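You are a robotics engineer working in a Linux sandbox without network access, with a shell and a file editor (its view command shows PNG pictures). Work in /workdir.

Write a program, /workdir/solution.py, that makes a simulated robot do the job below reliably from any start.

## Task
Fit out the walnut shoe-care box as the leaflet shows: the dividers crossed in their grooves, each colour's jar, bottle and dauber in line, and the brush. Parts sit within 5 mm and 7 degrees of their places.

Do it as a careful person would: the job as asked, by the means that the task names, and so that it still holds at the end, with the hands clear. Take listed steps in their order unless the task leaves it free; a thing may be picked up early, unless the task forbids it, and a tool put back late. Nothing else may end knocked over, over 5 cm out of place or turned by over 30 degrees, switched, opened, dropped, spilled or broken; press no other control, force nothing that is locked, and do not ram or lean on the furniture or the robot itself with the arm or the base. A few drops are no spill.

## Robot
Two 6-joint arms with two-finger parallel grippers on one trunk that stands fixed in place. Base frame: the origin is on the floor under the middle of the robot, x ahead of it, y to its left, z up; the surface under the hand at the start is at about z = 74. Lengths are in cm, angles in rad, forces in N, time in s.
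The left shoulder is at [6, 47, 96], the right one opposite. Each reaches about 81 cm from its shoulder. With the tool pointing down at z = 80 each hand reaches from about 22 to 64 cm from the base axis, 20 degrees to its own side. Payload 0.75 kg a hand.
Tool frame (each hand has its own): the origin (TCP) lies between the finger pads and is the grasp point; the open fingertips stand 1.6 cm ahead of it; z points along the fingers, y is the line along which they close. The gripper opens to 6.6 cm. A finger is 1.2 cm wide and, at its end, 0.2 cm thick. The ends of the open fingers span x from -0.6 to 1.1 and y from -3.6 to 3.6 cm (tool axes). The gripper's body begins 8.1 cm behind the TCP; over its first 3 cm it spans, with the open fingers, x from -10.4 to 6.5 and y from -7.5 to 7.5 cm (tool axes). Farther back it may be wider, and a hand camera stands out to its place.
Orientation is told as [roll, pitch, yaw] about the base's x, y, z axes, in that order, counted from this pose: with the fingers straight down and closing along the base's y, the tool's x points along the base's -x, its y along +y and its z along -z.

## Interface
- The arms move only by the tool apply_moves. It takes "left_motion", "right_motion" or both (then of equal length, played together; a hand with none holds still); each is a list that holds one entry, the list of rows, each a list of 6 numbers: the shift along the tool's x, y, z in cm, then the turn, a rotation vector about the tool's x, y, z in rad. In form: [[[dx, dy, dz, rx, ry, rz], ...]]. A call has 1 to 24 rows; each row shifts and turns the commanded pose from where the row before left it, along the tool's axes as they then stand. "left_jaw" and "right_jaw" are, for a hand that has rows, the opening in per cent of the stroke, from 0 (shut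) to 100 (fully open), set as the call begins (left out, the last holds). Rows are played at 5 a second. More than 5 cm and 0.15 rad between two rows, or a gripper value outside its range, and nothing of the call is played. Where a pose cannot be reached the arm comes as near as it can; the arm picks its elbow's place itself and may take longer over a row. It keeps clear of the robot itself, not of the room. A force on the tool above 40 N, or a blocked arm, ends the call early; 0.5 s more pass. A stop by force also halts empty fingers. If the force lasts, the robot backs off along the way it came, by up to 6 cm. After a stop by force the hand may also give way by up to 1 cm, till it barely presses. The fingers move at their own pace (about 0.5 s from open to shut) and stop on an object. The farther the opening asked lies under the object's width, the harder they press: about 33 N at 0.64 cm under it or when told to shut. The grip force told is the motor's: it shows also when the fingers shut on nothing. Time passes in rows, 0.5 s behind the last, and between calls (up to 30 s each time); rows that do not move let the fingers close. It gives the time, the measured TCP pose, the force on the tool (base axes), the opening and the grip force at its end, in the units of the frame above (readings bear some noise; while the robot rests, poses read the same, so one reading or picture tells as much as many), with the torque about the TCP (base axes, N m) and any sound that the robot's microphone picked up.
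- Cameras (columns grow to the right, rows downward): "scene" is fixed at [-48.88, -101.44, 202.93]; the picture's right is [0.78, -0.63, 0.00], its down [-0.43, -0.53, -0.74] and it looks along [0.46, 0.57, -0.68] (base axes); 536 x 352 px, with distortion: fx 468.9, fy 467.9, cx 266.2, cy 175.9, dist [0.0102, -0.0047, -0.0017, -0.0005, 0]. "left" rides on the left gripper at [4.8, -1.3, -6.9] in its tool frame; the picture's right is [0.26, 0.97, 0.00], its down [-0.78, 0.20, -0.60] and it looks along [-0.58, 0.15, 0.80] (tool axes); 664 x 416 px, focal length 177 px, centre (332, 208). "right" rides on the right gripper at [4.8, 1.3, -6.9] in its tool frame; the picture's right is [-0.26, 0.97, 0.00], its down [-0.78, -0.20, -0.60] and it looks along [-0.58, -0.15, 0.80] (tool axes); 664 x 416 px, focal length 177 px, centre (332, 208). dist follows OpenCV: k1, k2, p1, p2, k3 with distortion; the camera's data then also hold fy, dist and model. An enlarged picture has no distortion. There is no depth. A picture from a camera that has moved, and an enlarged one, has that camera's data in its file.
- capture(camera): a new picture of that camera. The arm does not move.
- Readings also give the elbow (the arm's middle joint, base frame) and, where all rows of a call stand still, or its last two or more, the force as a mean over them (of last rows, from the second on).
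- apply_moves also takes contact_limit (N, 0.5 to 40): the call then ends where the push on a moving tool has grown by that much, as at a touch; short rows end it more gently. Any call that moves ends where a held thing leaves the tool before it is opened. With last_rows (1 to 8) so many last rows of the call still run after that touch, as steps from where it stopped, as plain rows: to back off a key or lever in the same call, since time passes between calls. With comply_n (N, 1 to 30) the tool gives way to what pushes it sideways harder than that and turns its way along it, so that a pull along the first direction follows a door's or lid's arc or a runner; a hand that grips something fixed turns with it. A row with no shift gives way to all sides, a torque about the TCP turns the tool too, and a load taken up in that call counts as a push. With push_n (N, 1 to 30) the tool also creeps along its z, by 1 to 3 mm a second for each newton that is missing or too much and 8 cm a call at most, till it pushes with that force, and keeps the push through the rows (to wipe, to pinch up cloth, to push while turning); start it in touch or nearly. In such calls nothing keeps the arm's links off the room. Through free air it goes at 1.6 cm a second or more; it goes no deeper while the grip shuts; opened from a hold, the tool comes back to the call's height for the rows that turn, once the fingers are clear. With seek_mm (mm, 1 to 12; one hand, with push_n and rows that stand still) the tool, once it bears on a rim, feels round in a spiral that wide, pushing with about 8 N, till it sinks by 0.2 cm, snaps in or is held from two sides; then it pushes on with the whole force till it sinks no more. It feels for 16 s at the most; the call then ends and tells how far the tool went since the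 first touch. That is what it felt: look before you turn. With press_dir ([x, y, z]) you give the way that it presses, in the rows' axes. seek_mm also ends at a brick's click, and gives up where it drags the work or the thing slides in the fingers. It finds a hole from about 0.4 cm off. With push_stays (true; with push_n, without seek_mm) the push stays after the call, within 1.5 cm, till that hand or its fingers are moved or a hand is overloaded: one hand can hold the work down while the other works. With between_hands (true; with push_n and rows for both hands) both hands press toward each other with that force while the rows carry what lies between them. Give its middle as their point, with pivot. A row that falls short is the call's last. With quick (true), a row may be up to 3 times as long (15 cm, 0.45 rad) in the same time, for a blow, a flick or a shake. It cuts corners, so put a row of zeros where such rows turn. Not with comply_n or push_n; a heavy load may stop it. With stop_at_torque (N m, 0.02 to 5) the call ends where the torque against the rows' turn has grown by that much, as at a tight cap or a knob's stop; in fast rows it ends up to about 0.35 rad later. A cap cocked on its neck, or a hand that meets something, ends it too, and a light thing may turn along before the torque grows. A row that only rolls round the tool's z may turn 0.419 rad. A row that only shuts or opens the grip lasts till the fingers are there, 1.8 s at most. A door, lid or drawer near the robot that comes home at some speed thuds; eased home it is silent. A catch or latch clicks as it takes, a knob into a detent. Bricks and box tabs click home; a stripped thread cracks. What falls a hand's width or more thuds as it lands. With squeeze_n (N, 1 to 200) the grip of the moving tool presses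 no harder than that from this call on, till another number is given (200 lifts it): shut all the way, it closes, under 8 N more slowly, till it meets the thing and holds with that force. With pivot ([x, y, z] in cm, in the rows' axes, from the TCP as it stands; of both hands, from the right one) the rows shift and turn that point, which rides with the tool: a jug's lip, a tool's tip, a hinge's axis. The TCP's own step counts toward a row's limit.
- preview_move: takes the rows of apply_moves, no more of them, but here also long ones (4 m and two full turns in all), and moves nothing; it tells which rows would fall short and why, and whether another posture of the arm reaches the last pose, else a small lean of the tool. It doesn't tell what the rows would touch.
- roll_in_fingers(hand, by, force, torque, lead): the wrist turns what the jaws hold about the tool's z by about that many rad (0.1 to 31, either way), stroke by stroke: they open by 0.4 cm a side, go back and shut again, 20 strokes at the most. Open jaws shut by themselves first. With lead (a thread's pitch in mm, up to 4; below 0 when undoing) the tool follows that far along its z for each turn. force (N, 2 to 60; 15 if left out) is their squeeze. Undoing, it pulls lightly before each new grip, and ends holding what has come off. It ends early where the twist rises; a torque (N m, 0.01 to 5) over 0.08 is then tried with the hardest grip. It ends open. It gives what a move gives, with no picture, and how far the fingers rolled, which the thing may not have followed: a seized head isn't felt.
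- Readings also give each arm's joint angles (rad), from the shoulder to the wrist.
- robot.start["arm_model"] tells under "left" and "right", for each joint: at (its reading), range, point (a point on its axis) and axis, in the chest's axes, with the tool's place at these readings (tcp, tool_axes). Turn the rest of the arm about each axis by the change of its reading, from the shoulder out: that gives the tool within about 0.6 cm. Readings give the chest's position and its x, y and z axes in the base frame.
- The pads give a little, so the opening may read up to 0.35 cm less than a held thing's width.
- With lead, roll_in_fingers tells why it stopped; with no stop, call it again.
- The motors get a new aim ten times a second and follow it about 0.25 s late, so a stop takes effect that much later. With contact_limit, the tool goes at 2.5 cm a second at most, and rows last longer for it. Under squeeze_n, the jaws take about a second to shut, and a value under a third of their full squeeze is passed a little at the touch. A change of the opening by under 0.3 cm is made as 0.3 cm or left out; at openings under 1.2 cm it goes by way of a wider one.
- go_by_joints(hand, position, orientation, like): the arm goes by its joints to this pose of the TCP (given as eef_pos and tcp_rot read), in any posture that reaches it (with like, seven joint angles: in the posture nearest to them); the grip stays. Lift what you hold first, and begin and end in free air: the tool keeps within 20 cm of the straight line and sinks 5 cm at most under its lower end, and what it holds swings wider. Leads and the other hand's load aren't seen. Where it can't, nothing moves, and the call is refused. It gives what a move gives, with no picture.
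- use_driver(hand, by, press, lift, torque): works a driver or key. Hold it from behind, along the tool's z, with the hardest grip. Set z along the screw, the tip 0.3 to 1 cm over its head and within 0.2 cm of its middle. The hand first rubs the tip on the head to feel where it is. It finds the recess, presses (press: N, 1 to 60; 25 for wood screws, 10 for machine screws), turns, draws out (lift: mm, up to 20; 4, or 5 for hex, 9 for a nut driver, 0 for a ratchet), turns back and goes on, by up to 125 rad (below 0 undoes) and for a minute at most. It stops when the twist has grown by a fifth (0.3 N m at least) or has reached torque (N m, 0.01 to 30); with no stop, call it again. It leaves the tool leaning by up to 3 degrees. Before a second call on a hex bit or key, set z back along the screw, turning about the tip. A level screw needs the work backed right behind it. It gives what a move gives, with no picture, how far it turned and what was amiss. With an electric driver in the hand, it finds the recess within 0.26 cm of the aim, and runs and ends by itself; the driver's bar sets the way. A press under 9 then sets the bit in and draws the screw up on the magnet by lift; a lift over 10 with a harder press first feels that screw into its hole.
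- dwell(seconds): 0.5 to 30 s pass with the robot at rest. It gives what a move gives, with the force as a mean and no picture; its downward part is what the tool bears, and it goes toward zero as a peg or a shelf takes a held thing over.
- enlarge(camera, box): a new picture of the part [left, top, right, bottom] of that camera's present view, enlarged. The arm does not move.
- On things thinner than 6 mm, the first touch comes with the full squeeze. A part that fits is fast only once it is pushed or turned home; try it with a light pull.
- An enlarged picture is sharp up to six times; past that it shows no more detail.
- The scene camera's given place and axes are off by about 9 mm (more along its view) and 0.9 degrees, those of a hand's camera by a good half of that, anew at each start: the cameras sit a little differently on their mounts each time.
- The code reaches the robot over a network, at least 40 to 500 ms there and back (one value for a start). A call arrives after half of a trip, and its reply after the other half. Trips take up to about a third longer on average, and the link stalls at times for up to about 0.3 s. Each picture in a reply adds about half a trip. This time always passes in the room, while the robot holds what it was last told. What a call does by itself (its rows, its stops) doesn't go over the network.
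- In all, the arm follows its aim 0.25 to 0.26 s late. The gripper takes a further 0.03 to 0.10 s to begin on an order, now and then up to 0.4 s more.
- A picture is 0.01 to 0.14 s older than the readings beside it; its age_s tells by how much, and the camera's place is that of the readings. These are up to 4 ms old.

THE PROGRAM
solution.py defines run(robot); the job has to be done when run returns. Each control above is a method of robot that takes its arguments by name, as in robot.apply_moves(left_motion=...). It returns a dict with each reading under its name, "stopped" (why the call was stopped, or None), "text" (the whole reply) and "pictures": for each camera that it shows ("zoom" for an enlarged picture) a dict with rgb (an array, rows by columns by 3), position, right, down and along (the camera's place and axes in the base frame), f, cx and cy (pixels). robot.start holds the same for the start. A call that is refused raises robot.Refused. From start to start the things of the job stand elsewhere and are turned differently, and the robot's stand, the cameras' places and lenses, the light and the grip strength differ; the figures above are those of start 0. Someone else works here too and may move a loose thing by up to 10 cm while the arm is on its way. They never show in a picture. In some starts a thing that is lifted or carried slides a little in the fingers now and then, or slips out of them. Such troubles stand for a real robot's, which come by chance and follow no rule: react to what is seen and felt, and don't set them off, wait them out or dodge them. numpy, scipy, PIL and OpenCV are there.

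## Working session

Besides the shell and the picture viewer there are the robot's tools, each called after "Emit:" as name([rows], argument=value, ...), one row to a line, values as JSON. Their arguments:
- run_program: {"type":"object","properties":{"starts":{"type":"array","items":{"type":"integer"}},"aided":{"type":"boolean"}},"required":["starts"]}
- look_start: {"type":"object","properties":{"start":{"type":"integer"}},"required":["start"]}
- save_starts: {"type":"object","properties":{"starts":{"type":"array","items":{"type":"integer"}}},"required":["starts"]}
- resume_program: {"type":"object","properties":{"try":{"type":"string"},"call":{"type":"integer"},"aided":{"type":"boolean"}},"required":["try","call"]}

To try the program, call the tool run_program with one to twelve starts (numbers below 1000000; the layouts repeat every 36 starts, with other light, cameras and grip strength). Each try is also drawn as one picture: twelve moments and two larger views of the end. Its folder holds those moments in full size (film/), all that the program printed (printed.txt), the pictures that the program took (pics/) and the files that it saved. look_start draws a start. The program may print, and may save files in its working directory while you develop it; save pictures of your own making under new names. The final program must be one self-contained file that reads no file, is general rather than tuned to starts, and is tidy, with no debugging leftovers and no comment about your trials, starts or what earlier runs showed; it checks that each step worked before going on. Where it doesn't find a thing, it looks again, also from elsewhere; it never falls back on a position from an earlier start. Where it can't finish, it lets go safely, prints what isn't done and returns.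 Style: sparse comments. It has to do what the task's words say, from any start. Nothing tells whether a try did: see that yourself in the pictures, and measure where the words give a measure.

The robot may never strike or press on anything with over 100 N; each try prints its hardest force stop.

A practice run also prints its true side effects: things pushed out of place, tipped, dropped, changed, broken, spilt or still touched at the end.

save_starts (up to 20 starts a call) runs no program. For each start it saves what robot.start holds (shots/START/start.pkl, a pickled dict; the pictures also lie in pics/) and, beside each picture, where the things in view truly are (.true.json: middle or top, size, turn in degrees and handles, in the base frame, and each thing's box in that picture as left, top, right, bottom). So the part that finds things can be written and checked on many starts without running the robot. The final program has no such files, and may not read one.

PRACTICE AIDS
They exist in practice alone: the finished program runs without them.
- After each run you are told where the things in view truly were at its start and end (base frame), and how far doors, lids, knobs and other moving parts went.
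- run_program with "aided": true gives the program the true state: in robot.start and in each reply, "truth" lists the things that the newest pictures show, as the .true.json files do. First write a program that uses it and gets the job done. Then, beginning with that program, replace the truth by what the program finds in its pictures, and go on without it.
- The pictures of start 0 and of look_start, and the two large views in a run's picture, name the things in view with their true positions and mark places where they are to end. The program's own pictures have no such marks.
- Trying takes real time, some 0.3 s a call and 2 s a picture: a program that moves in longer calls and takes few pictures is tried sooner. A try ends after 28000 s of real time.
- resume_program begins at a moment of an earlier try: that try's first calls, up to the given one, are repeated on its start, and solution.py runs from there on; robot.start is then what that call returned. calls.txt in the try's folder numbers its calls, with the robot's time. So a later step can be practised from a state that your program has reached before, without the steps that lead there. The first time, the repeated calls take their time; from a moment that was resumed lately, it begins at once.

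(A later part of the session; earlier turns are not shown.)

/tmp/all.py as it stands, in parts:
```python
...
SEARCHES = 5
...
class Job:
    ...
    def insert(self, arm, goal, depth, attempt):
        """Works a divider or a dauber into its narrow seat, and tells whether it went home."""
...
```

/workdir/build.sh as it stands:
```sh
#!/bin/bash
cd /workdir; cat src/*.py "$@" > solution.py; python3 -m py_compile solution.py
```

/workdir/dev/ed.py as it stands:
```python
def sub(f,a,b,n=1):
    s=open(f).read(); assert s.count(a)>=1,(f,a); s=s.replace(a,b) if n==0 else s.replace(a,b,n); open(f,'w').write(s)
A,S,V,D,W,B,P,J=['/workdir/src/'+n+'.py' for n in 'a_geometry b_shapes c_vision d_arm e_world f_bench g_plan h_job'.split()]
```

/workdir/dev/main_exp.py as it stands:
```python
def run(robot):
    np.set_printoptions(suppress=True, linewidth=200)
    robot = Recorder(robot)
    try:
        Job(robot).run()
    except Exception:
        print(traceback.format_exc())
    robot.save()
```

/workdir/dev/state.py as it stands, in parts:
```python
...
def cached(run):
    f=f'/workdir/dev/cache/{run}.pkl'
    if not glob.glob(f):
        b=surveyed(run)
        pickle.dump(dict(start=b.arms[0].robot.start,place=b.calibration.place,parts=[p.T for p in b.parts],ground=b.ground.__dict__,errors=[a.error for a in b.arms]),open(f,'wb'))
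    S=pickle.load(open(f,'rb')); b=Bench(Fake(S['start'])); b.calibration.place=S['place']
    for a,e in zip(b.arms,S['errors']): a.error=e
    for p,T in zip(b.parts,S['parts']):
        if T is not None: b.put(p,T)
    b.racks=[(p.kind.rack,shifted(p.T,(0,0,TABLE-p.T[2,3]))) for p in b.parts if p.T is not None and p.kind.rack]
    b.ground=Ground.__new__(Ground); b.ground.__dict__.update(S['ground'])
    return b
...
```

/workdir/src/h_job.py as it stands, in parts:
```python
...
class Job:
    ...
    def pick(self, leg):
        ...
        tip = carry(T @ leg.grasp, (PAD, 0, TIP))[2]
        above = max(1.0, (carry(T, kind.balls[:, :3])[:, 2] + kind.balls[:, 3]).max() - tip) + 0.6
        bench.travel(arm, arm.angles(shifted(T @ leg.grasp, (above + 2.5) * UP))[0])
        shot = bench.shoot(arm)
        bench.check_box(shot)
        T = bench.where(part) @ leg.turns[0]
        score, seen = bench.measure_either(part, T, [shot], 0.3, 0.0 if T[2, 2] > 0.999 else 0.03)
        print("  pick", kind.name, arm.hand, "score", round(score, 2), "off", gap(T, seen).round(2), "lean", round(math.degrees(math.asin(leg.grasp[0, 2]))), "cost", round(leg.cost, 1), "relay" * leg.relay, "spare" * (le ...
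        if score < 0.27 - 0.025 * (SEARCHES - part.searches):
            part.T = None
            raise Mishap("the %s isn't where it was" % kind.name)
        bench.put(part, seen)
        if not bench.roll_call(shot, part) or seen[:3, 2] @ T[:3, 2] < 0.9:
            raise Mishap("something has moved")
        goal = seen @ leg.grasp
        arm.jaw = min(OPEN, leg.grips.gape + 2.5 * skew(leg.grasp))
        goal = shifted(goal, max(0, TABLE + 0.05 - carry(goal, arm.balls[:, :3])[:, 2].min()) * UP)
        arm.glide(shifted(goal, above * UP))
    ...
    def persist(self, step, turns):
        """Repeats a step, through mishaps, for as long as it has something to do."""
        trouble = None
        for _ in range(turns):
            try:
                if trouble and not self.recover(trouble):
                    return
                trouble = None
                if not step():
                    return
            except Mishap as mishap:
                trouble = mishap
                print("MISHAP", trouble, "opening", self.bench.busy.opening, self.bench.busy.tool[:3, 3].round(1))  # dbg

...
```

```bash
cd /workdir && sed -n 375,400p runs/042_start2207/log.txt | grep -v "call\|box fit" | cut -c1-170; cat > /tmp/e.py <<'E'
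import sys; sys.path.insert(0,'/workdir/dev')
from ed import *
sub(J,'''        if score < 0.27 - 0.025 * (SEARCHES - part.searches):
''','''        if score < (0.21 if kind.flat else 0.27) - 0.02 * (SEARCHES - part.searches):
''')
E
python3 /tmp/e.py && ./build.sh dev/hook.py dev/main_exp.py; for r in runs/04[0-2]_*; do echo -n "$r: "; awk '/^  pick /{n=$2" "$3; c=0} /hover/{c++; if(c>1) printf "%s#%d ", n, c}' $r/log.txt; echo; done
```

```text
   hover [ 0.04  -0.009  0.036  0.005  0.006  0.   ]
   work 3.7 2.8 left 2.56 [ 0.176  0.041 -2.569  0.006 -0.007 -0.005]
   work 2.8 2.3 left 2.21 [ 0.096 -0.051 -2.209 -0.001 -0.002 -0.   ]
   work 2.3 -0.3 left -0.07 [-0.039 -0.035  0.077 -0.007  0.003 -0.004]
  placed red dauber 0.81 [ 0.032  0.067 -0.115  0.001  0.007 -0.   ]
  pick red dauber left score 0.63 off [ 0.09  0.08 -0.07  0.    0.    0.  ] lean 32 cost 0.8  
   down [ 0.009 -0.089  0.146 -0.001 -0.    -0.   ]
   opening 2.0 [ 0.    -0.098  0.185 -0.    -0.002 -0.   ]
   lifted [0.63, 0.66] 89 [-0.29   0.047  0.116 -0.005 -0.052  0.002]
   held [0.61, 0.63] 91 [-0.344  0.046  0.157 -0.006 -0.058  0.002]
   hover [-0.009  0.005 -0.025  0.002  0.001 -0.001]
   work 3.7 2.8 left 2.77 [ 0.102 -0.005 -2.772 -0.004 -0.004 -0.001]
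   work 2.8 2.3 left 2.11 [ 0.005 -0.039 -2.112 -0.001 -0.003 -0.003]
   work 2.3 -0.3 left -0.1 [-0.031 -0.038  0.101 -0.001 -0.003  0.001]
  placed red dauber 0.62 [-0.019  0.068 -0.098  0.004  0.004  0.   ]
  pick blue dauber right score 0.68 off [-0.14 -0.04 -0.14  0.    0.    0.  ] lean 32 cost 0.7  
runs/040_start2030: 
runs/040_start2031: blue dauber#2 blue dauber#3 
runs/040_start2062: 
runs/040_start2096: 
runs/040_start2098: short divider#2 
runs/040_start2105: black dauber#2 
runs/040_start2133: 
runs/040_start2136: 
runs/040_start2137: black dauber#2 black dauber#3 red dauber#2 red dauber#3 
runs/040_start2143: black dauber#2 
runs/041_start1005: 
runs/041_start2015: short divider#2 
runs/041_start2022: short divider#2 
runs/041_start2053: short divider#2 short divider#3 short divider#4 
runs/041_start2062: 
runs/041_start2065: 
runs/041_start2094: 
runs/041_start2102: brown dauber#2 
runs/042_start2062: 
runs/042_start2200: 
runs/042_start2201: short divider#2 short divider#3 brown dauber#2 
runs/042_start2202: blue dauber#2 
runs/042_start2203: 
runs/042_start2204: 
runs/042_start2205: short divider#2 
runs/042_start2206: short divider#2 
runs/042_start2207: black dauber#2 red dauber#2 red dauber#3 
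runs/042_start2208: red dauber#2 blue dauber#2 
runs/042_start2209: 
runs/042_start2210: 
```

```bash
cd /workdir && cat > /tmp/e.py <<'E'
import sys; sys.path.insert(0,'/workdir/dev')
from ed import *
sub(J,'''            except Mishap as mishap:
                trouble = mishap
''','''            except (Mishap, np.linalg.LinAlgError) as mishap:
                trouble = mishap
''')
E
python3 /tmp/e.py && ./build.sh dev/hook.py dev/main_exp.py
```

```text
(no output)
```

Emit:
run_program(starts=[2062,2211,2212,2213,2214,2215,2216,2217,2218,2219,2220,2221], aided=true)

```text
start 2062: the program ran to its end; ended at 1529 s after 738 calls; force stops 0; side effects: none; picture: runs/043_start2062/film.png
truly, at the start (base frame, cm): walnut shoe-care box middle [52.7, -11.5, 76.2], turned -90.0 degrees; long divider middle [39.1, -15.8, 76.5], turned -82.0 degrees; short divider middle [39.2, -33.8, 76.5], turned 16.0 degrees; short divider middle [40.4, -37.9, 76.5], turned 16.0 degrees; short divider middle [41.6, -41.9, 76.5], turned 16.0 degrees; black polish jar middle [66.1, -20.2, 76.6], turned 80.0 degrees; black tint bottle middle [44.8, 14.5, 78.2], turned -58.0 degrees; black dauber middle [65.8, -44.2, 79.8], turned -90.0 degrees; brown polish jar middle [36.6, 9.8, 76.6], turned 14.0 degrees; brown tint bottle middle [64.8, 2.0, 78.2], turned 97.0 degrees; brown dauber middle [57.4, -44.3, 79.8], turned -90.0 degrees; red polish jar middle [67.4, -12.4, 76.6], turned -92.0 degrees; red tint bottle middle [37.8, 27.4, 78.2], turned 169.0 degrees; red dauber middle [53.2, -44.3, 79.8], turned -90.0 degrees; blue polish jar middle [71.3, 20.4, 76.6], turned -64.0 degrees; blue tint bottle middle [53.2, 13.6, 78.2], turned 41.0 degrees
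truly, at the end (base frame, cm): walnut shoe-care box middle [52.6, -11.6, 76.2], turned -90.0 degrees; long divider middle [51.6, -8.8, 76.7], turned -90.0 degrees; short divider middle [51.5, -14.6, 76.7], turned 0.0 degrees; short divider middle [51.6, -3.1, 76.7], turned 180.0 degrees; short divider middle [51.6, -8.8, 76.7], turned 0.0 degrees; black polish jar middle [48.7, -0.3, 77.6], turned 140.0 degrees; black tint bottle middle [54.6, -0.2, 79.2], turned -160.0 degrees; black dauber middle [59.0, -0.2, 80.2], turned -135.0 degrees; brown polish jar middle [48.7, -5.8, 77.6], turned 14.0 degrees; brown tint bottle middle [54.5, -5.8, 79.2], turned 113.0 degrees; brown dauber middle [58.8, -6.0, 80.2], turned -122.0 degrees; red polish jar middle [48.8, -11.7, 77.6], turned -3.0 degrees; red tint bottle middle [54.4, -11.7, 79.2], turned 109.0 degrees; red dauber middle [58.9, -11.8, 80.2], turned -105.0 degrees; blue polish jar middle [48.8, -17.3, 77.6], turned 180.0 degrees; blue tint bottle middle [54.5, -17.5, 79.2], turned -19.0 degrees

start 2211: the program ran to its end; ended at 1289 s after 673 calls; force stops 0; side effects: none; picture: runs/043_start2211/film.png
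truly, at the start (base frame, cm): walnut shoe-care box middle [53.9, 7.0, 76.2], turned -89.0 degrees; long divider middle [37.3, 9.1, 76.5], turned -70.0 degrees; short divider middle [39.3, -12.8, 76.5], turned -6.0 degrees; short divider middle [38.9, -17.0, 76.5], turned -6.0 degrees; short divider middle [38.4, -21.2, 76.5], turned -6.0 degrees; black polish jar middle [55.3, 38.2, 76.6], turned 174.0 degrees; black tint bottle middle [69.9, 13.9, 78.2], turned -153.0 degrees; black dauber middle [69.3, -23.6, 79.8], turned -85.0 degrees; brown polish jar middle [46.8, 37.4, 76.6], turned -24.0 degrees; brown tint bottle middle [37.8, 46.6, 78.2], turned -4.0 degrees; brown dauber middle [61.0, -24.4, 79.8], turned -85.0 degrees; red polish jar middle [72.9, 39.4, 76.6], turned -104.0 degrees; red tint bottle middle [34.5, 35.1, 78.2], turned 119.0 degrees; red dauber middle [56.8, -24.8, 79.8], turned -85.0 degrees; blue polish jar middle [45.1, 27.9, 76.6], turned 74.0 degrees; blue tint bottle middle [63.6, 29.0, 78.2], turned 147.0 degrees
truly, at the end (base frame, cm): walnut shoe-care box middle [53.8, 7.0, 76.2], turned -89.0 degrees; long divider middle [52.7, 9.7, 76.7], turned -89.0 degrees; short divider middle [52.7, 9.7, 76.7], turned -179.0 degrees; short divider middle [52.6, 15.6, 76.7], turned -179.0 degrees; short divider middle [52.8, 4.0, 76.7], turned -179.0 degrees; black polish jar middle [49.8, 18.3, 77.6], turned 159.0 degrees; black tint bottle middle [55.4, 18.5, 79.2], turned -93.0 degrees; black dauber middle [59.9, 18.5, 80.2], turned 37.0 degrees; brown polish jar middle [50.0, 12.6, 77.6], turned -54.0 degrees; brown tint bottle middle [55.5, 12.7, 79.2], turned 41.0 degrees; brown dauber middle [60.0, 12.7, 80.2], turned -98.0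 degrees; red polish jar middle [50.1, 6.8, 77.6], turned -178.0 degrees; red tint bottle middle [55.6, 6.8, 79.2], turned -158.0 degrees; red dauber middle [60.1, 7.0, 80.2], turned 20.0 degrees; blue polish jar middle [50.1, 0.9, 77.6], turned 114.0 degrees; blue tint bottle middle [55.9, 1.1, 79.2], turned 88.0 degrees

start 2212: the program ran to its end; ended at 921 s after 493 calls; force stops 0; side effects: none; picture: runs/043_start2212/film.png
truly, at the start (base frame, cm): walnut shoe-care box middle [51.7, -3.1, 76.2], turned -90.0 degrees; long divider middle [36.2, -6.4, 76.5], turned -88.0 degrees; short divider middle [34.9, -25.1, 76.5], turned 3.0 degrees; short divider middle [35.1, -29.3, 76.5], turned 3.0 degrees; short divider middle [35.3, -33.5, 76.5], turned 3.0 degrees; black polish jar middle [65.4, 32.5, 76.6], turned -130.0 degrees; black tint bottle middle [48.3, 25.4, 78.2], turned -53.0 degrees; black dauber middle [58.0, -31.8, 79.8], turned -75.0 degrees; brown polish jar middle [30.2, 17.3, 76.6], turned -69.0 degrees; brown tint bottle middle [58.1, 26.3, 78.2], turned 92.0 degrees; brown dauber middle [49.9, -34.1, 79.8], turned -75.0 degrees; red polish jar middle [59.5, 18.2, 76.6], turned 140.0 degrees; red tint bottle middle [37.6, 13.5, 78.2], turned -169.0 degrees; red dauber middle [45.8, -35.2, 79.8], turned -75.0 degrees; blue polish jar middle [45.1, 17.1, 76.6], turned 78.0 degrees; blue tint bottle middle [31.7, 28.6, 78.2], turned 118.0 degrees
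truly, at the end (base frame, cm): walnut shoe-care box middle [51.6, -3.1, 76.2], turned -89.0 degrees; long divider middle [50.5, -0.4, 76.7], turned -89.0 degrees; short divider middle [50.6, -6.1, 76.7], turned -179.0 degrees; short divider middle [50.5, -0.4, 76.7], turned -179.0 degrees; short divider middle [50.4, 5.5, 76.7], turned -180.0 degrees; black polish jar middle [47.8, 8.1, 77.6], turned -159.0 degrees; black tint bottle middle [53.4, 8.3, 79.2], turned -98.0 degrees; black dauber middle [57.7, 8.4, 80.2], turned 16.0 degrees; brown polish jar middle [47.8, 2.2, 77.6], turned -128.0 degrees; brown tint bottle middle [53.4, 2.6, 79.2], turned 48.0 degrees; brown dauber middle [57.7, 2.6, 80.2], turned 31.0 degrees; red polish jar middle [47.8, -3.4, 77.6], turned 80.0 degrees; red tint bottle middle [53.3, -3.3, 79.2], turned 162.0 degrees; red dauber middle [57.9, -3.2, 80.2], turned 60.0 degrees; blue polish jar middle [48.0, -9.3, 77.6], turned -12.0 degrees; blue tint bottle middle [53.4, -9.1, 79.2], turned -32.0 degrees

start 2213: the program ran to its end; ended at 991 s after 533 calls; force stops 0; side effects: none; picture: runs/043_start2213/film.png
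truly, at the start (base frame, cm): walnut shoe-care box middle [47.4, -7.4, 76.2], turned -90.0 degrees; long divider middle [32.6, -5.7, 76.5], turned -75.0 degrees; short divider middle [35.3, -27.2, 76.5], turned -3.0 degrees; short divider middle [35.1, -31.4, 76.5], turned -3.0 degrees; short divider middle [34.8, -35.6, 76.5], turned -3.0 degrees; black polish jar middle [57.5, 12.9, 76.6], turned -166.0 degrees; black tint bottle middle [42.0, 24.7, 78.2], turned -26.0 degrees; black dauber middle [67.2, -37.9, 79.8], turned -90.0 degrees; brown polish jar middle [30.4, 28.7, 76.6], turned 65.0 degrees; brown tint bottle middle [62.8, 23.1, 78.2], turned -129.0 degrees; brown dauber middle [58.8, -37.9, 79.8], turned -90.0 degrees; red polish jar middle [61.8, -4.1, 76.6], turned -145.0 degrees; red tint bottle middle [27.2, 11.4, 78.2], turned -2.0 degrees; red dauber middle [54.6, -37.9, 79.8], turned -90.0 degrees; blue polish jar middle [40.9, 13.9, 76.6], turned 50.0 degrees; blue tint bottle middle [49.8, 21.8, 78.2], turned 142.0 degrees
truly, at the end (base frame, cm): walnut shoe-care box middle [47.4, -7.4, 76.2], turned -90.0 degrees; long divider middle [46.4, -4.6, 76.7], turned -90.0 degrees; short divider middle [46.3, -10.4, 76.7], turned 0.0 degrees; short divider middle [46.4, -4.6, 76.7], turned 0.0 degrees; short divider middle [46.3, 1.2, 76.7], turned -180.0 degrees; black polish jar middle [43.6, 3.9, 77.6], turned -167.0 degrees; black tint bottle middle [49.3, 4.2, 79.2], turned -86.0 degrees; black dauber middle [53.6, 4.0, 80.2], turned -16.0 degrees; brown polish jar middle [43.5, -1.8, 77.6], turned -40.0 degrees; brown tint bottle middle [49.3, -1.9, 79.2], turned -174.0 degrees; brown dauber middle [53.6, -1.7, 80.2], turned -145.0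 degrees; red polish jar middle [43.7, -7.3, 77.6], turned -69.0 degrees; red tint bottle middle [49.3, -7.4, 79.2], turned -17.0 degrees; red dauber middle [53.6, -7.5, 80.2], turned -90.0 degrees; blue polish jar middle [43.5, -13.1, 77.6], turned 124.0 degrees; blue tint bottle middle [49.3, -13.3, 79.2], turned 7.0 degrees

start 2214: the program ran to its end; ended at 1775 s after 757 calls; force stops 0; side effects: none; picture: runs/043_start2214/film.png
truly, at the start (base frame, cm): walnut shoe-care box middle [49.0, -5.0, 76.2], turned -90.0 degrees; long divider middle [35.4, 0.1, 76.5], turned -97.0 degrees; short divider middle [32.9, -27.0, 76.5], turned 24.0 degrees; short divider middle [34.6, -30.8, 76.5], turned 24.0 degrees; short divider middle [36.2, -34.7, 76.5], turned 24.0 degrees; black polish jar middle [33.7, 18.3, 76.6], turned -35.0 degrees; black tint bottle middle [64.2, 33.3, 78.2], turned 79.0 degrees; black dauber middle [67.6, -34.0, 79.8], turned -82.0 degrees; brown polish jar middle [46.4, 30.5, 76.6], turned 20.0 degrees; brown tint bottle middle [57.2, 29.7, 78.2], turned -77.0 degrees; brown dauber middle [59.2, -35.2, 79.8], turned -82.0 degrees; red polish jar middle [52.6, 16.6, 76.6], turned -150.0 degrees; red tint bottle middle [36.5, 27.4, 78.2], turned 143.0 degrees; red dauber middle [55.1, -35.8, 79.8], turned -82.0 degrees; blue polish jar middle [74.8, 23.6, 76.6], turned -109.0 degrees; blue tint bottle middle [65.5, -2.1, 78.2], turned 10.0 degrees
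truly, at the end (base frame, cm): walnut shoe-care box middle [48.9, -5.0, 76.2], turned -90.0 degrees; long divider middle [47.8, -2.3, 76.7], turned -90.0 degrees; short divider middle [47.8, -8.0, 76.7], turned 0.0 degrees; short divider middle [47.8, -2.2, 76.7], turned -180.0 degrees; short divider middle [47.8, 3.5, 76.7], turned -179.0 degrees; black polish jar middle [34.2, 18.3, 76.6], turned -35.0 degrees; black tint bottle middle [64.2, 33.3, 78.2], turned 79.0 degrees; black dauber middle [67.6, -34.0, 79.8], turned -82.0 degrees; brown polish jar middle [46.8, 31.3, 76.6], turned 21.0 degrees; brown tint bottle middle [57.2, 29.7, 78.2], turned -77.0 degrees; brown dauber middle [59.2, -35.2, 79.8], turned -82.0 degrees; red polish jar middle [44.6, -4.9, 77.6], turned -119.0 degrees; red tint bottle middle [36.5, 27.4, 78.2], turned 143.0 degrees; red dauber middle [55.1, -35.8, 79.8], turned -82.0 degrees; blue polish jar middle [44.9, -11.0, 77.6], turned -117.0 degrees; blue tint bottle middle [65.5, -2.1, 78.2], turned 10.0 degrees

start 2215: the program ran to its end; ended at 1184 s after 557 calls; force stops 0; side effects: none; picture: runs/043_start2215/film.png
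truly, at the start (base frame, cm): walnut shoe-care box middle [48.5, 4.7, 76.2], turned -90.0 degrees; long divider middle [31.6, 4.6, 76.5], turned -99.0 degrees; short divider middle [35.1, -14.7, 76.5], turned 5.0 degrees; short divider middle [35.5, -18.9, 76.5], turned 5.0 degrees; short divider middle [35.9, -23.1, 76.5], turned 5.0 degrees; black polish jar middle [51.8, 29.4, 76.6], turned -114.0 degrees; black tint bottle middle [60.6, 26.8, 78.2], turned 64.0 degrees; black dauber middle [58.4, -23.1, 79.8], turned -90.0 degrees; brown polish jar middle [29.0, 28.9, 76.6], turned 44.0 degrees; brown tint bottle middle [40.3, 37.4, 78.2], turned -107.0 degrees; brown dauber middle [50.0, -23.1, 79.8], turned -90.0 degrees; red polish jar middle [61.9, 46.0, 76.6], turned 116.0 degrees; red tint bottle middle [69.7, 36.7, 78.2], turned 111.0 degrees; red dauber middle [45.8, -23.1, 79.8], turned -90.0 degrees; blue polish jar middle [37.7, 28.2, 76.6], turned -46.0 degrees; blue tint bottle middle [60.9, 4.6, 78.2], turned -128.0 degrees
truly, at the end (base frame, cm): walnut shoe-care box middle [48.5, 4.6, 76.2], turned -90.0 degrees; long divider middle [47.4, 7.3, 76.7], turned -90.0 degrees; short divider middle [47.4, 1.6, 76.7], turned -180.0 degrees; short divider middle [47.3, 7.4, 76.7], turned -180.0 degrees; short divider middle [47.3, 13.1, 76.7], turned -180.0 degrees; black polish jar middle [44.6, 16.0, 77.6], turned -128.0 degrees; black tint bottle middle [50.3, 16.1, 79.2], turned 50.0 degrees; black dauber middle [54.6, 16.1, 80.2], turned -58.0 degrees; brown polish jar middle [44.6, 10.1, 77.6], turned 29.0 degrees; brown tint bottle middle [50.5, 10.1, 79.2], turned -166.0 degrees; brown dauber middle [54.5, 10.3, 80.2], turned -147.0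 degrees; red polish jar middle [44.7, 4.3, 77.6], turned 72.0 degrees; red tint bottle middle [50.4, 4.4, 79.2], turned 82.0 degrees; red dauber middle [54.7, 4.5, 80.2], turned -165.0 degrees; blue polish jar middle [44.8, -1.6, 77.6], turned -164.0 degrees; blue tint bottle middle [50.5, -1.5, 79.2], turned -157.0 degrees

start 2216: the program ran to its end; ended at 1033 s after 511 calls; force stops 0; side effects: none; picture: runs/043_start2216/film.png
truly, at the start (base frame, cm): walnut shoe-care box middle [41.9, -10.2, 76.2], turned -88.0 degrees; long divider middle [28.3, -14.6, 76.5], turned -99.0 degrees; short divider middle [27.8, -31.1, 76.5], turned 3.0 degrees; short divider middle [28.0, -35.3, 76.5], turned 3.0 degrees; short divider middle [28.3, -39.5, 76.5], turned 3.0 degrees; black polish jar middle [55.3, 1.6, 76.6], turned -28.0 degrees; black tint bottle middle [26.1, 34.5, 78.2], turned -133.0 degrees; black dauber middle [53.0, -39.0, 79.8], turned -99.0 degrees; brown polish jar middle [28.5, 9.9, 76.6], turned 164.0 degrees; brown tint bottle middle [55.4, -7.9, 78.2], turned -142.0 degrees; brown dauber middle [44.8, -37.7, 79.8], turned -99.0 degrees; red polish jar middle [55.5, 19.2, 76.6], turned -129.0 degrees; red tint bottle middle [34.8, 20.4, 78.2], turned -63.0 degrees; red dauber middle [40.6, -37.0, 79.8], turned -99.0 degrees; blue polish jar middle [40.0, 10.2, 76.6], turned -57.0 degrees; blue tint bottle middle [54.9, 27.5, 78.2], turned -100.0 degrees
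truly, at the end (base frame, cm): walnut shoe-care box middle [42.0, -10.1, 76.2], turned -87.0 degrees; long divider middle [40.7, -7.4, 76.7], turned -88.0 degrees; short divider middle [41.0, -13.3, 76.7], turned 2.0 degrees; short divider middle [40.7, -7.5, 76.7], turned 3.0 degrees; short divider middle [40.5, -1.6, 76.7], turned -177.0 degrees; black polish jar middle [37.5, 1.0, 77.6], turned -86.0 degrees; black tint bottle middle [43.3, 1.3, 79.2], turned -53.0 degrees; black dauber middle [47.7, 1.6, 80.2], turned -21.0 degrees; brown polish jar middle [37.9, -4.4, 77.6], turned 151.0 degrees; brown tint bottle middle [43.6, -4.4, 79.2], turned -140.0 degrees; brown dauber middle [47.8, -4.1, 80.2], turned -22.0 degrees; red polish jar middle [38.0, -10.6, 77.6], turned 158.0 degrees; red tint bottle middle [43.8, -10.5, 79.2], turned 44.0 degrees; red dauber middle [48.2, -10.0, 80.2], turned -83.0 degrees; blue polish jar middle [38.3, -16.2, 77.6], turned -175.0 degrees; blue tint bottle middle [44.2, -16.2, 79.2], turned -46.0 degrees

start 2217: the program ran to its end; ended at 1072 s after 537 calls; force stops 0; side effects: none; picture: runs/043_start2217/film.png
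truly, at the start (base frame, cm): walnut shoe-care box middle [42.4, -6.3, 76.2], turned -94.0 degrees; long divider middle [26.0, -15.2, 76.5], turned -94.0 degrees; short divider middle [30.3, -32.3, 76.5], turned -17.0 degrees; short divider middle [29.1, -36.3, 76.5], turned -17.0 degrees; short divider middle [27.9, -40.3, 76.5], turned -17.0 degrees; black polish jar middle [25.3, 20.1, 76.6], turned -114.0 degrees; black tint bottle middle [25.8, 7.9, 78.2], turned -4.0 degrees; black dauber middle [56.4, -39.3, 79.8], turned -89.0 degrees; brown polish jar middle [62.2, 20.2, 76.6], turned -144.0 degrees; brown tint bottle middle [55.9, 30.8, 78.2], turned -56.0 degrees; brown dauber middle [48.0, -39.4, 79.8], turned -89.0 degrees; red polish jar middle [56.9, -14.0, 76.6], turned 16.0 degrees; red tint bottle middle [34.2, 21.8, 78.2], turned -169.0 degrees; red dauber middle [43.8, -39.5, 79.8], turned -89.0 degrees; blue polish jar middle [43.1, 19.6, 76.6], turned 174.0 degrees; blue tint bottle middle [57.2, 1.1, 78.2], turned 39.0 degrees
truly, at the end (base frame, cm): walnut shoe-care box middle [42.4, -6.3, 76.2], turned -94.0 degrees; long divider middle [41.5, -3.5, 76.7], turned 86.0 degrees; short divider middle [41.1, -9.3, 76.7], turned -4.0 degrees; short divider middle [41.5, -3.5, 76.7], turned -4.0 degrees; short divider middle [42.0, 2.3, 76.7], turned 176.0 degrees; black polish jar middle [39.4, 5.2, 77.6], turned -118.0 degrees; black tint bottle middle [44.8, 5.0, 79.2], turned 10.0 degrees; black dauber middle [49.3, 4.7, 80.2], turned -123.0 degrees; brown polish jar middle [39.0, -0.7, 77.6], turned -163.0 degrees; brown tint bottle middle [44.9, -0.9, 79.2], turned -120.0 degrees; brown dauber middle [49.1, -1.0, 80.2], turned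 -138.0 degrees; red polish jar middle [38.5, -6.1, 77.6], turned 42.0 degrees; red tint bottle middle [44.3, -6.7, 79.2], turned -53.0 degrees; red dauber middle [48.6, -6.8, 80.2], turned -93.0 degrees; blue polish jar middle [38.0, -12.0, 77.6], turned 46.0 degrees; blue tint bottle middle [43.9, -12.2, 79.2], turned 121.0 degrees

start 2218: the program ran to its end; ended at 918 s after 489 calls; force stops 0; side effects: none; picture: runs/043_start2218/film.png
truly, at the start (base frame, cm): walnut shoe-care box middle [49.2, -14.3, 76.2], turned -91.0 degrees; long divider middle [32.5, -12.7, 76.5], turned -74.0 degrees; short divider middle [35.4, -35.0, 76.5], turned -6.0 degrees; short divider middle [35.0, -39.2, 76.5], turned -6.0 degrees; short divider middle [34.6, -43.4, 76.5], turned -6.0 degrees; black polish jar middle [61.8, 24.2, 76.6], turned 52.0 degrees; black tint bottle middle [63.5, 2.3, 78.2], turned -48.0 degrees; black dauber middle [64.5, -45.7, 79.8], turned -103.0 degrees; brown polish jar middle [33.2, 17.3, 76.6], turned 125.0 degrees; brown tint bottle middle [63.1, -17.4, 78.2], turned 44.0 degrees; brown dauber middle [56.3, -43.8, 79.8], turned -103.0 degrees; red polish jar middle [47.3, 16.6, 76.6], turned -22.0 degrees; red tint bottle middle [31.4, 29.1, 78.2], turned 67.0 degrees; red dauber middle [52.2, -42.9, 79.8], turned -103.0 degrees; blue polish jar middle [32.6, 9.0, 76.6], turned -151.0 degrees; blue tint bottle middle [47.2, 8.5, 78.2], turned -54.0 degrees
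truly, at the end (base frame, cm): walnut shoe-care box middle [49.1, -14.3, 76.2], turned -91.0 degrees; long divider middle [48.1, -11.5, 76.7], turned -91.0 degrees; short divider middle [48.0, -17.3, 76.7], turned -1.0 degrees; short divider middle [48.1, -11.5, 76.7], turned -1.0 degrees; short divider middle [48.2, -5.7, 76.7], turned 179.0 degrees; black polish jar middle [45.2, -2.9, 77.6], turned 36.0 degrees; black tint bottle middle [51.2, -2.9, 79.2], turned -77.0 degrees; black dauber middle [55.4, -2.8, 80.2], turned -30.0 degrees; brown polish jar middle [45.2, -8.6, 77.6], turned -101.0 degrees; brown tint bottle middle [51.1, -8.6, 79.2], turned 57.0 degrees; brown dauber middle [55.3, -8.7, 80.2], turned -29.0 degrees; red polish jar middle [45.2, -14.6, 77.6], turned 36.0 degrees; red tint bottle middle [50.9, -14.3, 79.2], turned 5.0 degrees; red dauber middle [55.3, -14.6, 80.2], turned -74.0 degrees; blue polish jar middle [45.0, -20.0, 77.6], turned -122.0 degrees; blue tint bottle middle [50.9, -20.1, 79.2], turned -160.0 degrees

start 2219: the program ran to its end; ended at 1071 s after 546 calls; force stops 0; side effects: none; picture: runs/043_start2219/film.png
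truly, at the start (base frame, cm): walnut shoe-care box middle [52.1, 1.2, 76.2], turned -89.0 degrees; long divider middle [38.4, -1.0, 76.5], turned -85.0 degrees; short divider middle [43.3, -18.1, 76.5], turned -4.0 degrees; short divider middle [43.0, -22.3, 76.5], turned -4.0 degrees; short divider middle [42.7, -26.5, 76.5], turned -4.0 degrees; black polish jar middle [54.3, 22.3, 76.6], turned 153.0 degrees; black tint bottle middle [41.8, 30.5, 78.2], turned -90.0 degrees; black dauber middle [68.0, -27.4, 79.8], turned -82.0 degrees; brown polish jar middle [36.3, 20.7, 76.6], turned 57.0 degrees; brown tint bottle middle [65.4, 34.1, 78.2], turned 47.0 degrees; brown dauber middle [59.7, -28.5, 79.8], turned -82.0 degrees; red polish jar middle [66.4, 23.8, 76.6], turned -67.0 degrees; red tint bottle middle [51.2, 35.5, 78.2], turned -99.0 degrees; red dauber middle [55.5, -29.1, 79.8], turned -82.0 degrees; blue polish jar middle [44.6, 23.2, 76.6], turned -63.0 degrees; blue tint bottle middle [64.0, 14.8, 78.2], turned -176.0 degrees
truly, at the end (base frame, cm): walnut shoe-care box middle [52.1, 1.2, 76.2], turned -89.0 degrees; long divider middle [51.0, 3.9, 76.7], turned -89.0 degrees; short divider middle [51.0, 3.9, 76.7], turned 1.0 degrees; short divider middle [51.0, -1.9, 76.7], turned -179.0 degrees; short divider middle [50.8, 9.7, 76.7], turned 1.0 degrees; black polish jar middle [48.0, 12.5, 77.6], turned 154.0 degrees; black tint bottle middle [53.9, 12.8, 79.2], turned -134.0 degrees; black dauber middle [58.1, 12.6, 80.2], turned -9.0 degrees; brown polish jar middle [48.0, 6.6, 77.6], turned -2.0 degrees; brown tint bottle middle [53.9, 6.9, 79.2], turned 17.0 degrees; brown dauber middle [58.2, 6.9, 80.2], turned -141.0 degrees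; red polish jar middle [48.3, 0.8, 77.6], turned -81.0 degrees; red tint bottle middle [54.0, 0.9, 79.2], turned 126.0 degrees; red dauber middle [58.3, 1.1, 80.2], turned -157.0 degrees; blue polish jar middle [48.5, -5.0, 77.6], turned 178.0 degrees; blue tint bottle middle [54.2, -5.0, 79.2], turned 140.0 degrees

start 2220: the program ran to its end; ended at 1034 s after 541 calls; force stops 0; side effects: none; picture: runs/043_start2220/film.png
truly, at the start (base frame, cm): walnut shoe-care box middle [46.3, 2.7, 76.2], turned -91.0 degrees; long divider middle [31.9, 0.0, 76.5], turned -77.0 degrees; short divider middle [33.1, -16.1, 76.5], turned 4.0 degrees; short divider middle [33.4, -20.3, 76.5], turned 4.0 degrees; short divider middle [33.7, -24.5, 76.5], turned 4.0 degrees; black polish jar middle [67.8, 30.8, 76.6], turned 174.0 degrees; black tint bottle middle [39.7, 33.4, 78.2], turned -26.0 degrees; black dauber middle [59.0, -29.1, 79.8], turned -91.0 degrees; brown polish jar middle [51.0, 31.2, 76.6], turned 179.0 degrees; brown tint bottle middle [58.8, 33.0, 78.2], turned -80.0 degrees; brown dauber middle [50.6, -29.0, 79.8], turned -91.0 degrees; red polish jar middle [64.9, 17.6, 76.6], turned 52.0 degrees; red tint bottle middle [33.2, 25.5, 78.2], turned 141.0 degrees; red dauber middle [46.4, -29.0, 79.8], turned -91.0 degrees; blue polish jar middle [49.0, 24.0, 76.6], turned -62.0 degrees; blue tint bottle middle [62.4, 8.6, 78.2], turned -127.0 degrees
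truly, at the end (base frame, cm): walnut shoe-care box middle [46.3, 2.7, 76.2], turned -91.0 degrees; long divider middle [45.2, 5.5, 76.7], turned -91.0 degrees; short divider middle [45.1, -0.3, 76.7], turned 179.0 degrees; short divider middle [45.3, 5.5, 76.7], turned 179.0 degrees; short divider middle [45.3, 11.3, 76.7], turned -1.0 degrees; black polish jar middle [42.8, 14.2, 77.6], turned 173.0 degrees; black tint bottle middle [48.2, 14.2, 79.2], turned -42.0 degrees; black dauber middle [52.6, 14.1, 80.2], turned 13.0 degrees; brown polish jar middle [42.6, 8.4, 77.6], turned 148.0 degrees; brown tint bottle middle [48.4, 8.2, 79.2], turned -111.0 degrees; brown dauber middle [52.6, 8.3, 80.2], turned 43.0 degrees; red polish jar middle [42.5, 2.6, 77.6], turned 65.0 degrees; red tint bottle middle [48.1, 2.4, 79.2], turned 64.0 degrees; red dauber middle [52.5, 2.5, 80.2], turned 30.0 degrees; blue polish jar middle [42.4, -3.4, 77.6], turned -138.0 degrees; blue tint bottle middle [48.0, -3.5, 79.2], turned -158.0 degrees

start 2221: the program ran to its end; ended at 902 s after 496 calls; force stops 0; side effects: none; picture: runs/043_start2221/film.png
truly, at the start (base frame, cm): walnut shoe-care box middle [43.0, 0.7, 76.2], turned -89.0 degrees; long divider middle [27.3, 4.1, 76.5], turned -100.0 degrees; short divider middle [31.2, -18.4, 76.5], turned 2.0 degrees; short divider middle [31.3, -22.6, 76.5], turned 2.0 degrees; short divider middle [31.5, -26.8, 76.5], turned 2.0 degrees; black polish jar middle [58.0, 5.2, 76.6], turned 96.0 degrees; black tint bottle middle [31.3, 23.4, 78.2], turned -46.0 degrees; black dauber middle [53.4, -27.0, 79.8], turned -75.0 degrees; brown polish jar middle [56.3, 19.3, 76.6], turned -113.0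 degrees; brown tint bottle middle [53.3, 31.8, 78.2], turned -151.0 degrees; brown dauber middle [45.2, -29.2, 79.8], turned -75.0 degrees; red polish jar middle [44.2, 31.8, 76.6], turned 26.0 degrees; red tint bottle middle [22.8, 20.7, 78.2], turned 132.0 degrees; red dauber middle [41.2, -30.3, 79.8], turned -75.0 degrees; blue polish jar middle [43.0, 22.3, 76.6], turned 82.0 degrees; blue tint bottle middle [35.0, 35.6, 78.2], turned -12.0 degrees
truly, at the end (base frame, cm): walnut shoe-care box middle [42.9, 0.7, 76.2], turned -88.0 degrees; long divider middle [41.7, 3.4, 76.7], turned -88.0 degrees; short divider middle [41.9, -2.4, 76.7], turned 2.0 degrees; short divider middle [41.7, 3.4, 76.7], turned -178.0 degrees; short divider middle [41.5, 9.2, 76.7], turned -178.0 degrees; black polish jar middle [38.7, 11.9, 77.6], turned 173.0 degrees; black tint bottle middle [44.2, 12.1, 79.2], turned -44.0 degrees; black dauber middle [48.8, 12.4, 80.2], turned -133.0 degrees; brown polish jar middle [39.0, 6.3, 77.6], turned -126.0 degrees; brown tint bottle middle [44.6, 6.4, 79.2], turned -179.0 degrees; brown dauber middle [49.0, 6.6, 80.2], turned 63.0 degrees; red polish jar middle [38.9, 0.6, 77.6], turned -32.0 degrees; red tint bottle middle [44.7, 0.4, 79.2], turned -136.0 degrees; red dauber middle [49.0, 0.7, 80.2], turned 48.0 degrees; blue polish jar middle [39.3, -5.4, 77.6], turned -6.0 degrees; blue tint bottle middle [44.9, -5.3, 79.2], turned -145.0 degrees
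```

```bash
cd /workdir && python3 dev/judge.py '043_*' | grep -v "find " | cut -c1-220
```

```text
== 043_start2062 | The box is fitted out.
    378 STOP 494 stopped in row 4 (left hand): the held thing left the tool; the commanded pose is now the measured one
    379 MISHAP stopped in row 4 (left hand): the held thing left the tool; the commanded pose is now the measured one opening 0.0 [44.1 14
    391 STOP 513 stopped in row 6 (left hand): the held thing left the tool; the commanded pose is now the measured one
    392 MISHAP stopped in row 6 (left hand): the held thing left the tool; the commanded pose is now the measured one opening 0.0 [43.  16
    536 MISHAP the box isn't where it was opening 3.92 [ 49.8 -23.   85.4]
    worst [(0.21, 'red polish jar', 0), (0.32, 'blue polish jar', 0)] max tilt 0 13
== 043_start2211 | The box is fitted out.
    59 STOP 56 stopped in row 6 (left hand): the held thing left the tool; the commanded pose is now the measured one
    60 MISHAP stopped in row 6 (left hand): the held thing left the tool; the commanded pose is now the measured one opening 0.0 [36.2 11
    192 STOP 245 stopped in row 9 (left hand): the held thing left the tool; the commanded pose is now the measured one
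    193 MISHAP stopped in row 9 (left hand): the held thing left the tool; the commanded pose is now the measured one opening 0.0 [44.8 27
    284 STOP 378 stopped in row 6 (left hand): the held thing left the tool; the commanded pose is now the measured one
    285 MISHAP stopped in row 6 (left hand): the held thing left the tool; the commanded pose is now the measured one opening 0.0 [34.5 35
    worst [(0.3, 'brown polish jar', 0), (0.3, 'red polish jar', 0)] max tilt 0 13
== 043_start2212 | The box is fitted out.
    worst [(0.41, 'brown polish jar', 0), (0.44, 'black polish jar', 0)] max tilt 0 13
== 043_start2213 | The box is fitted out.
    229 STOP 277 stopped in row 6 (left hand): the held thing left the tool; the commanded pose is now the measured one
    230 MISHAP stopped in row 6 (left hand): the held thing left the tool; the commanded pose is now the measured one opening 0.0 [48.9 21
    394 MISHAP the box isn't where it was opening 3.92 [ 44.6 -19.2  85.5]
    worst [(0.39, 'red polish jar', 0), (26.29, 'blue dauber', 0)] max tilt 0 14
== 043_start2214 | Not in place: black jar, brown jar, black bottle, brown bottle, red bottle, blue bottle, black daube
    184 MISHAP the blue jar can't be put down as it is held opening 3.86 [ 44.5 -10.9  84.8]
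    191 MISHAP the blue jar isn't held as it seemed opening 5.8 [39.6 -8.5 97.1]
    196 MISHAP the blue jar isn't held as it seemed opening 5.8 [42.2 -9.4 97.3]
    204 MISHAP the fingers missed the blue jar opening 5.82 [37.3 -6.1 95.4]
    212 MISHAP the fingers missed the blue jar opening 5.75 [41.9 -7.5 96.9]
    217 MISHAP the blue jar isn't held as it seemed opening 5.75 [ 45.6 -10.4  98.7]
    222 MISHAP the blue jar isn't held as it seemed opening 5.75 [ 46.4 -11.1  98.1]
    265 MISHAP the fingers missed the brown jar opening 4.56 [46.3 30.3 79.6]
    270 MISHAP the fingers missed the brown jar opening 4.54 [46.5 30.5 79.7]
    282 MISHAP the fingers missed the brown jar opening 4.56 [46.4 30.7 79.5]
    287 MISHAP the fingers missed the brown jar opening 4.56 [46.6 30.6 79.5]
    298 MISHAP the fingers missed the brown jar opening 4.55 [46.5 30.7 79.6]
    304 MISHAP the fingers missed the brown jar opening 4.56 [46.7 30.9 79.5]
    323 MISHAP the fingers missed the brown jar opening 4.54 [46.8 30.4 79.7]
    328 MISHAP the fingers missed the brown jar opening 4.54 [46.6 30.4 79.6]
    350 MISHAP the fingers missed the brown jar opening 4.56 [46.9 30.5 79.5]
    355 MISHAP the fingers missed the brown jar opening 4.55 [47.2 31.  79.6]
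    391 MISHAP the fingers missed the black jar opening 4.56 [33.6 18.1 79.5]
    397 MISHAP the fingers missed the black jar opening 4.56 [34.  18.2 79.5]
    410 MISHAP the fingers missed the black jar opening 4.54 [34.  18.4 79.6]
    416 MISHAP the fingers missed the black jar opening 4.54 [34.3 18.4 79.6]
    432 MISHAP the fingers missed the black jar opening 4.56 [34.  18.6 79.6]
    437 MISHAP the fingers missed the black jar opening 4.58 [34.3 18.4 79.5]
    456 MISHAP the fingers missed the black jar opening 4.56 [34.1 18.2 79.6]
    461 MISHAP the fingers missed the black jar opening 4.58 [34.2 18.6 79.4]
    worst [(36.09, 'brown dauber', 0), (42.34, 'black dauber', 0)] max tilt 0 13
== 043_start2215 | The box is fitted out.
    worst [(0.39, 'blue polish jar', 0), (21.76, 'blue dauber', 0)] max tilt 0 14
== 043_start2216 | The box is fitted out.
    208 STOP 264 stopped in row 8 (left hand): the held thing left the tool; the commanded pose is now the measured one
    209 MISHAP stopped in row 8 (left hand): the held thing left the tool; the commanded pose is now the measured one opening 0.0 [55.7 27
    worst [(0.33, 'brown polish jar', 0), (0.34, 'red tint bottle', 0)] max tilt 0 13
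== 043_start2217 | The box is fitted out.
    109 MISHAP the box isn't where it was opening 0.49 [38.6 -3.1 84.5]
    174 MISHAP the blue jar isn't where it was opening 6.6 [43.3 19.4 83.8]
    394 MISHAP the box isn't where it was opening 3.93 [ 39.5 -17.9  85.2]
    worst [(0.33, 'brown tint bottle', 0), (0.37, 'brown polish jar', 0)] max tilt 0 14
== 043_start2218 | The box is fitted out.
    221 MISHAP the black bottle isn't where it was opening 6.6 [63.   1.6 86.5]
    worst [(0.21, 'blue tint bottle', 0), (0.25, 'red polish jar', 0)] max tilt 0 13
== 043_start2219 | The box is fitted out.
    worst [(0.34, 'blue tint bottle', 0), (0.35, 'blue polish jar', 0)] max tilt 0 13
== 043_start2220 | The box is fitted out.
    worst [(0.3, 'black polish jar', 0), (0.3, 'blue polish jar', 0)] max tilt 0 13
== 043_start2221 | The box is fitted out.
    367 MISHAP the brush isn't where it was opening 6.59 [ 46.7 -19.6  84. ]
    worst [(0.23, 'black polish jar', 0), (0.31, 'brown polish jar', 0)] max tilt 0 13
```

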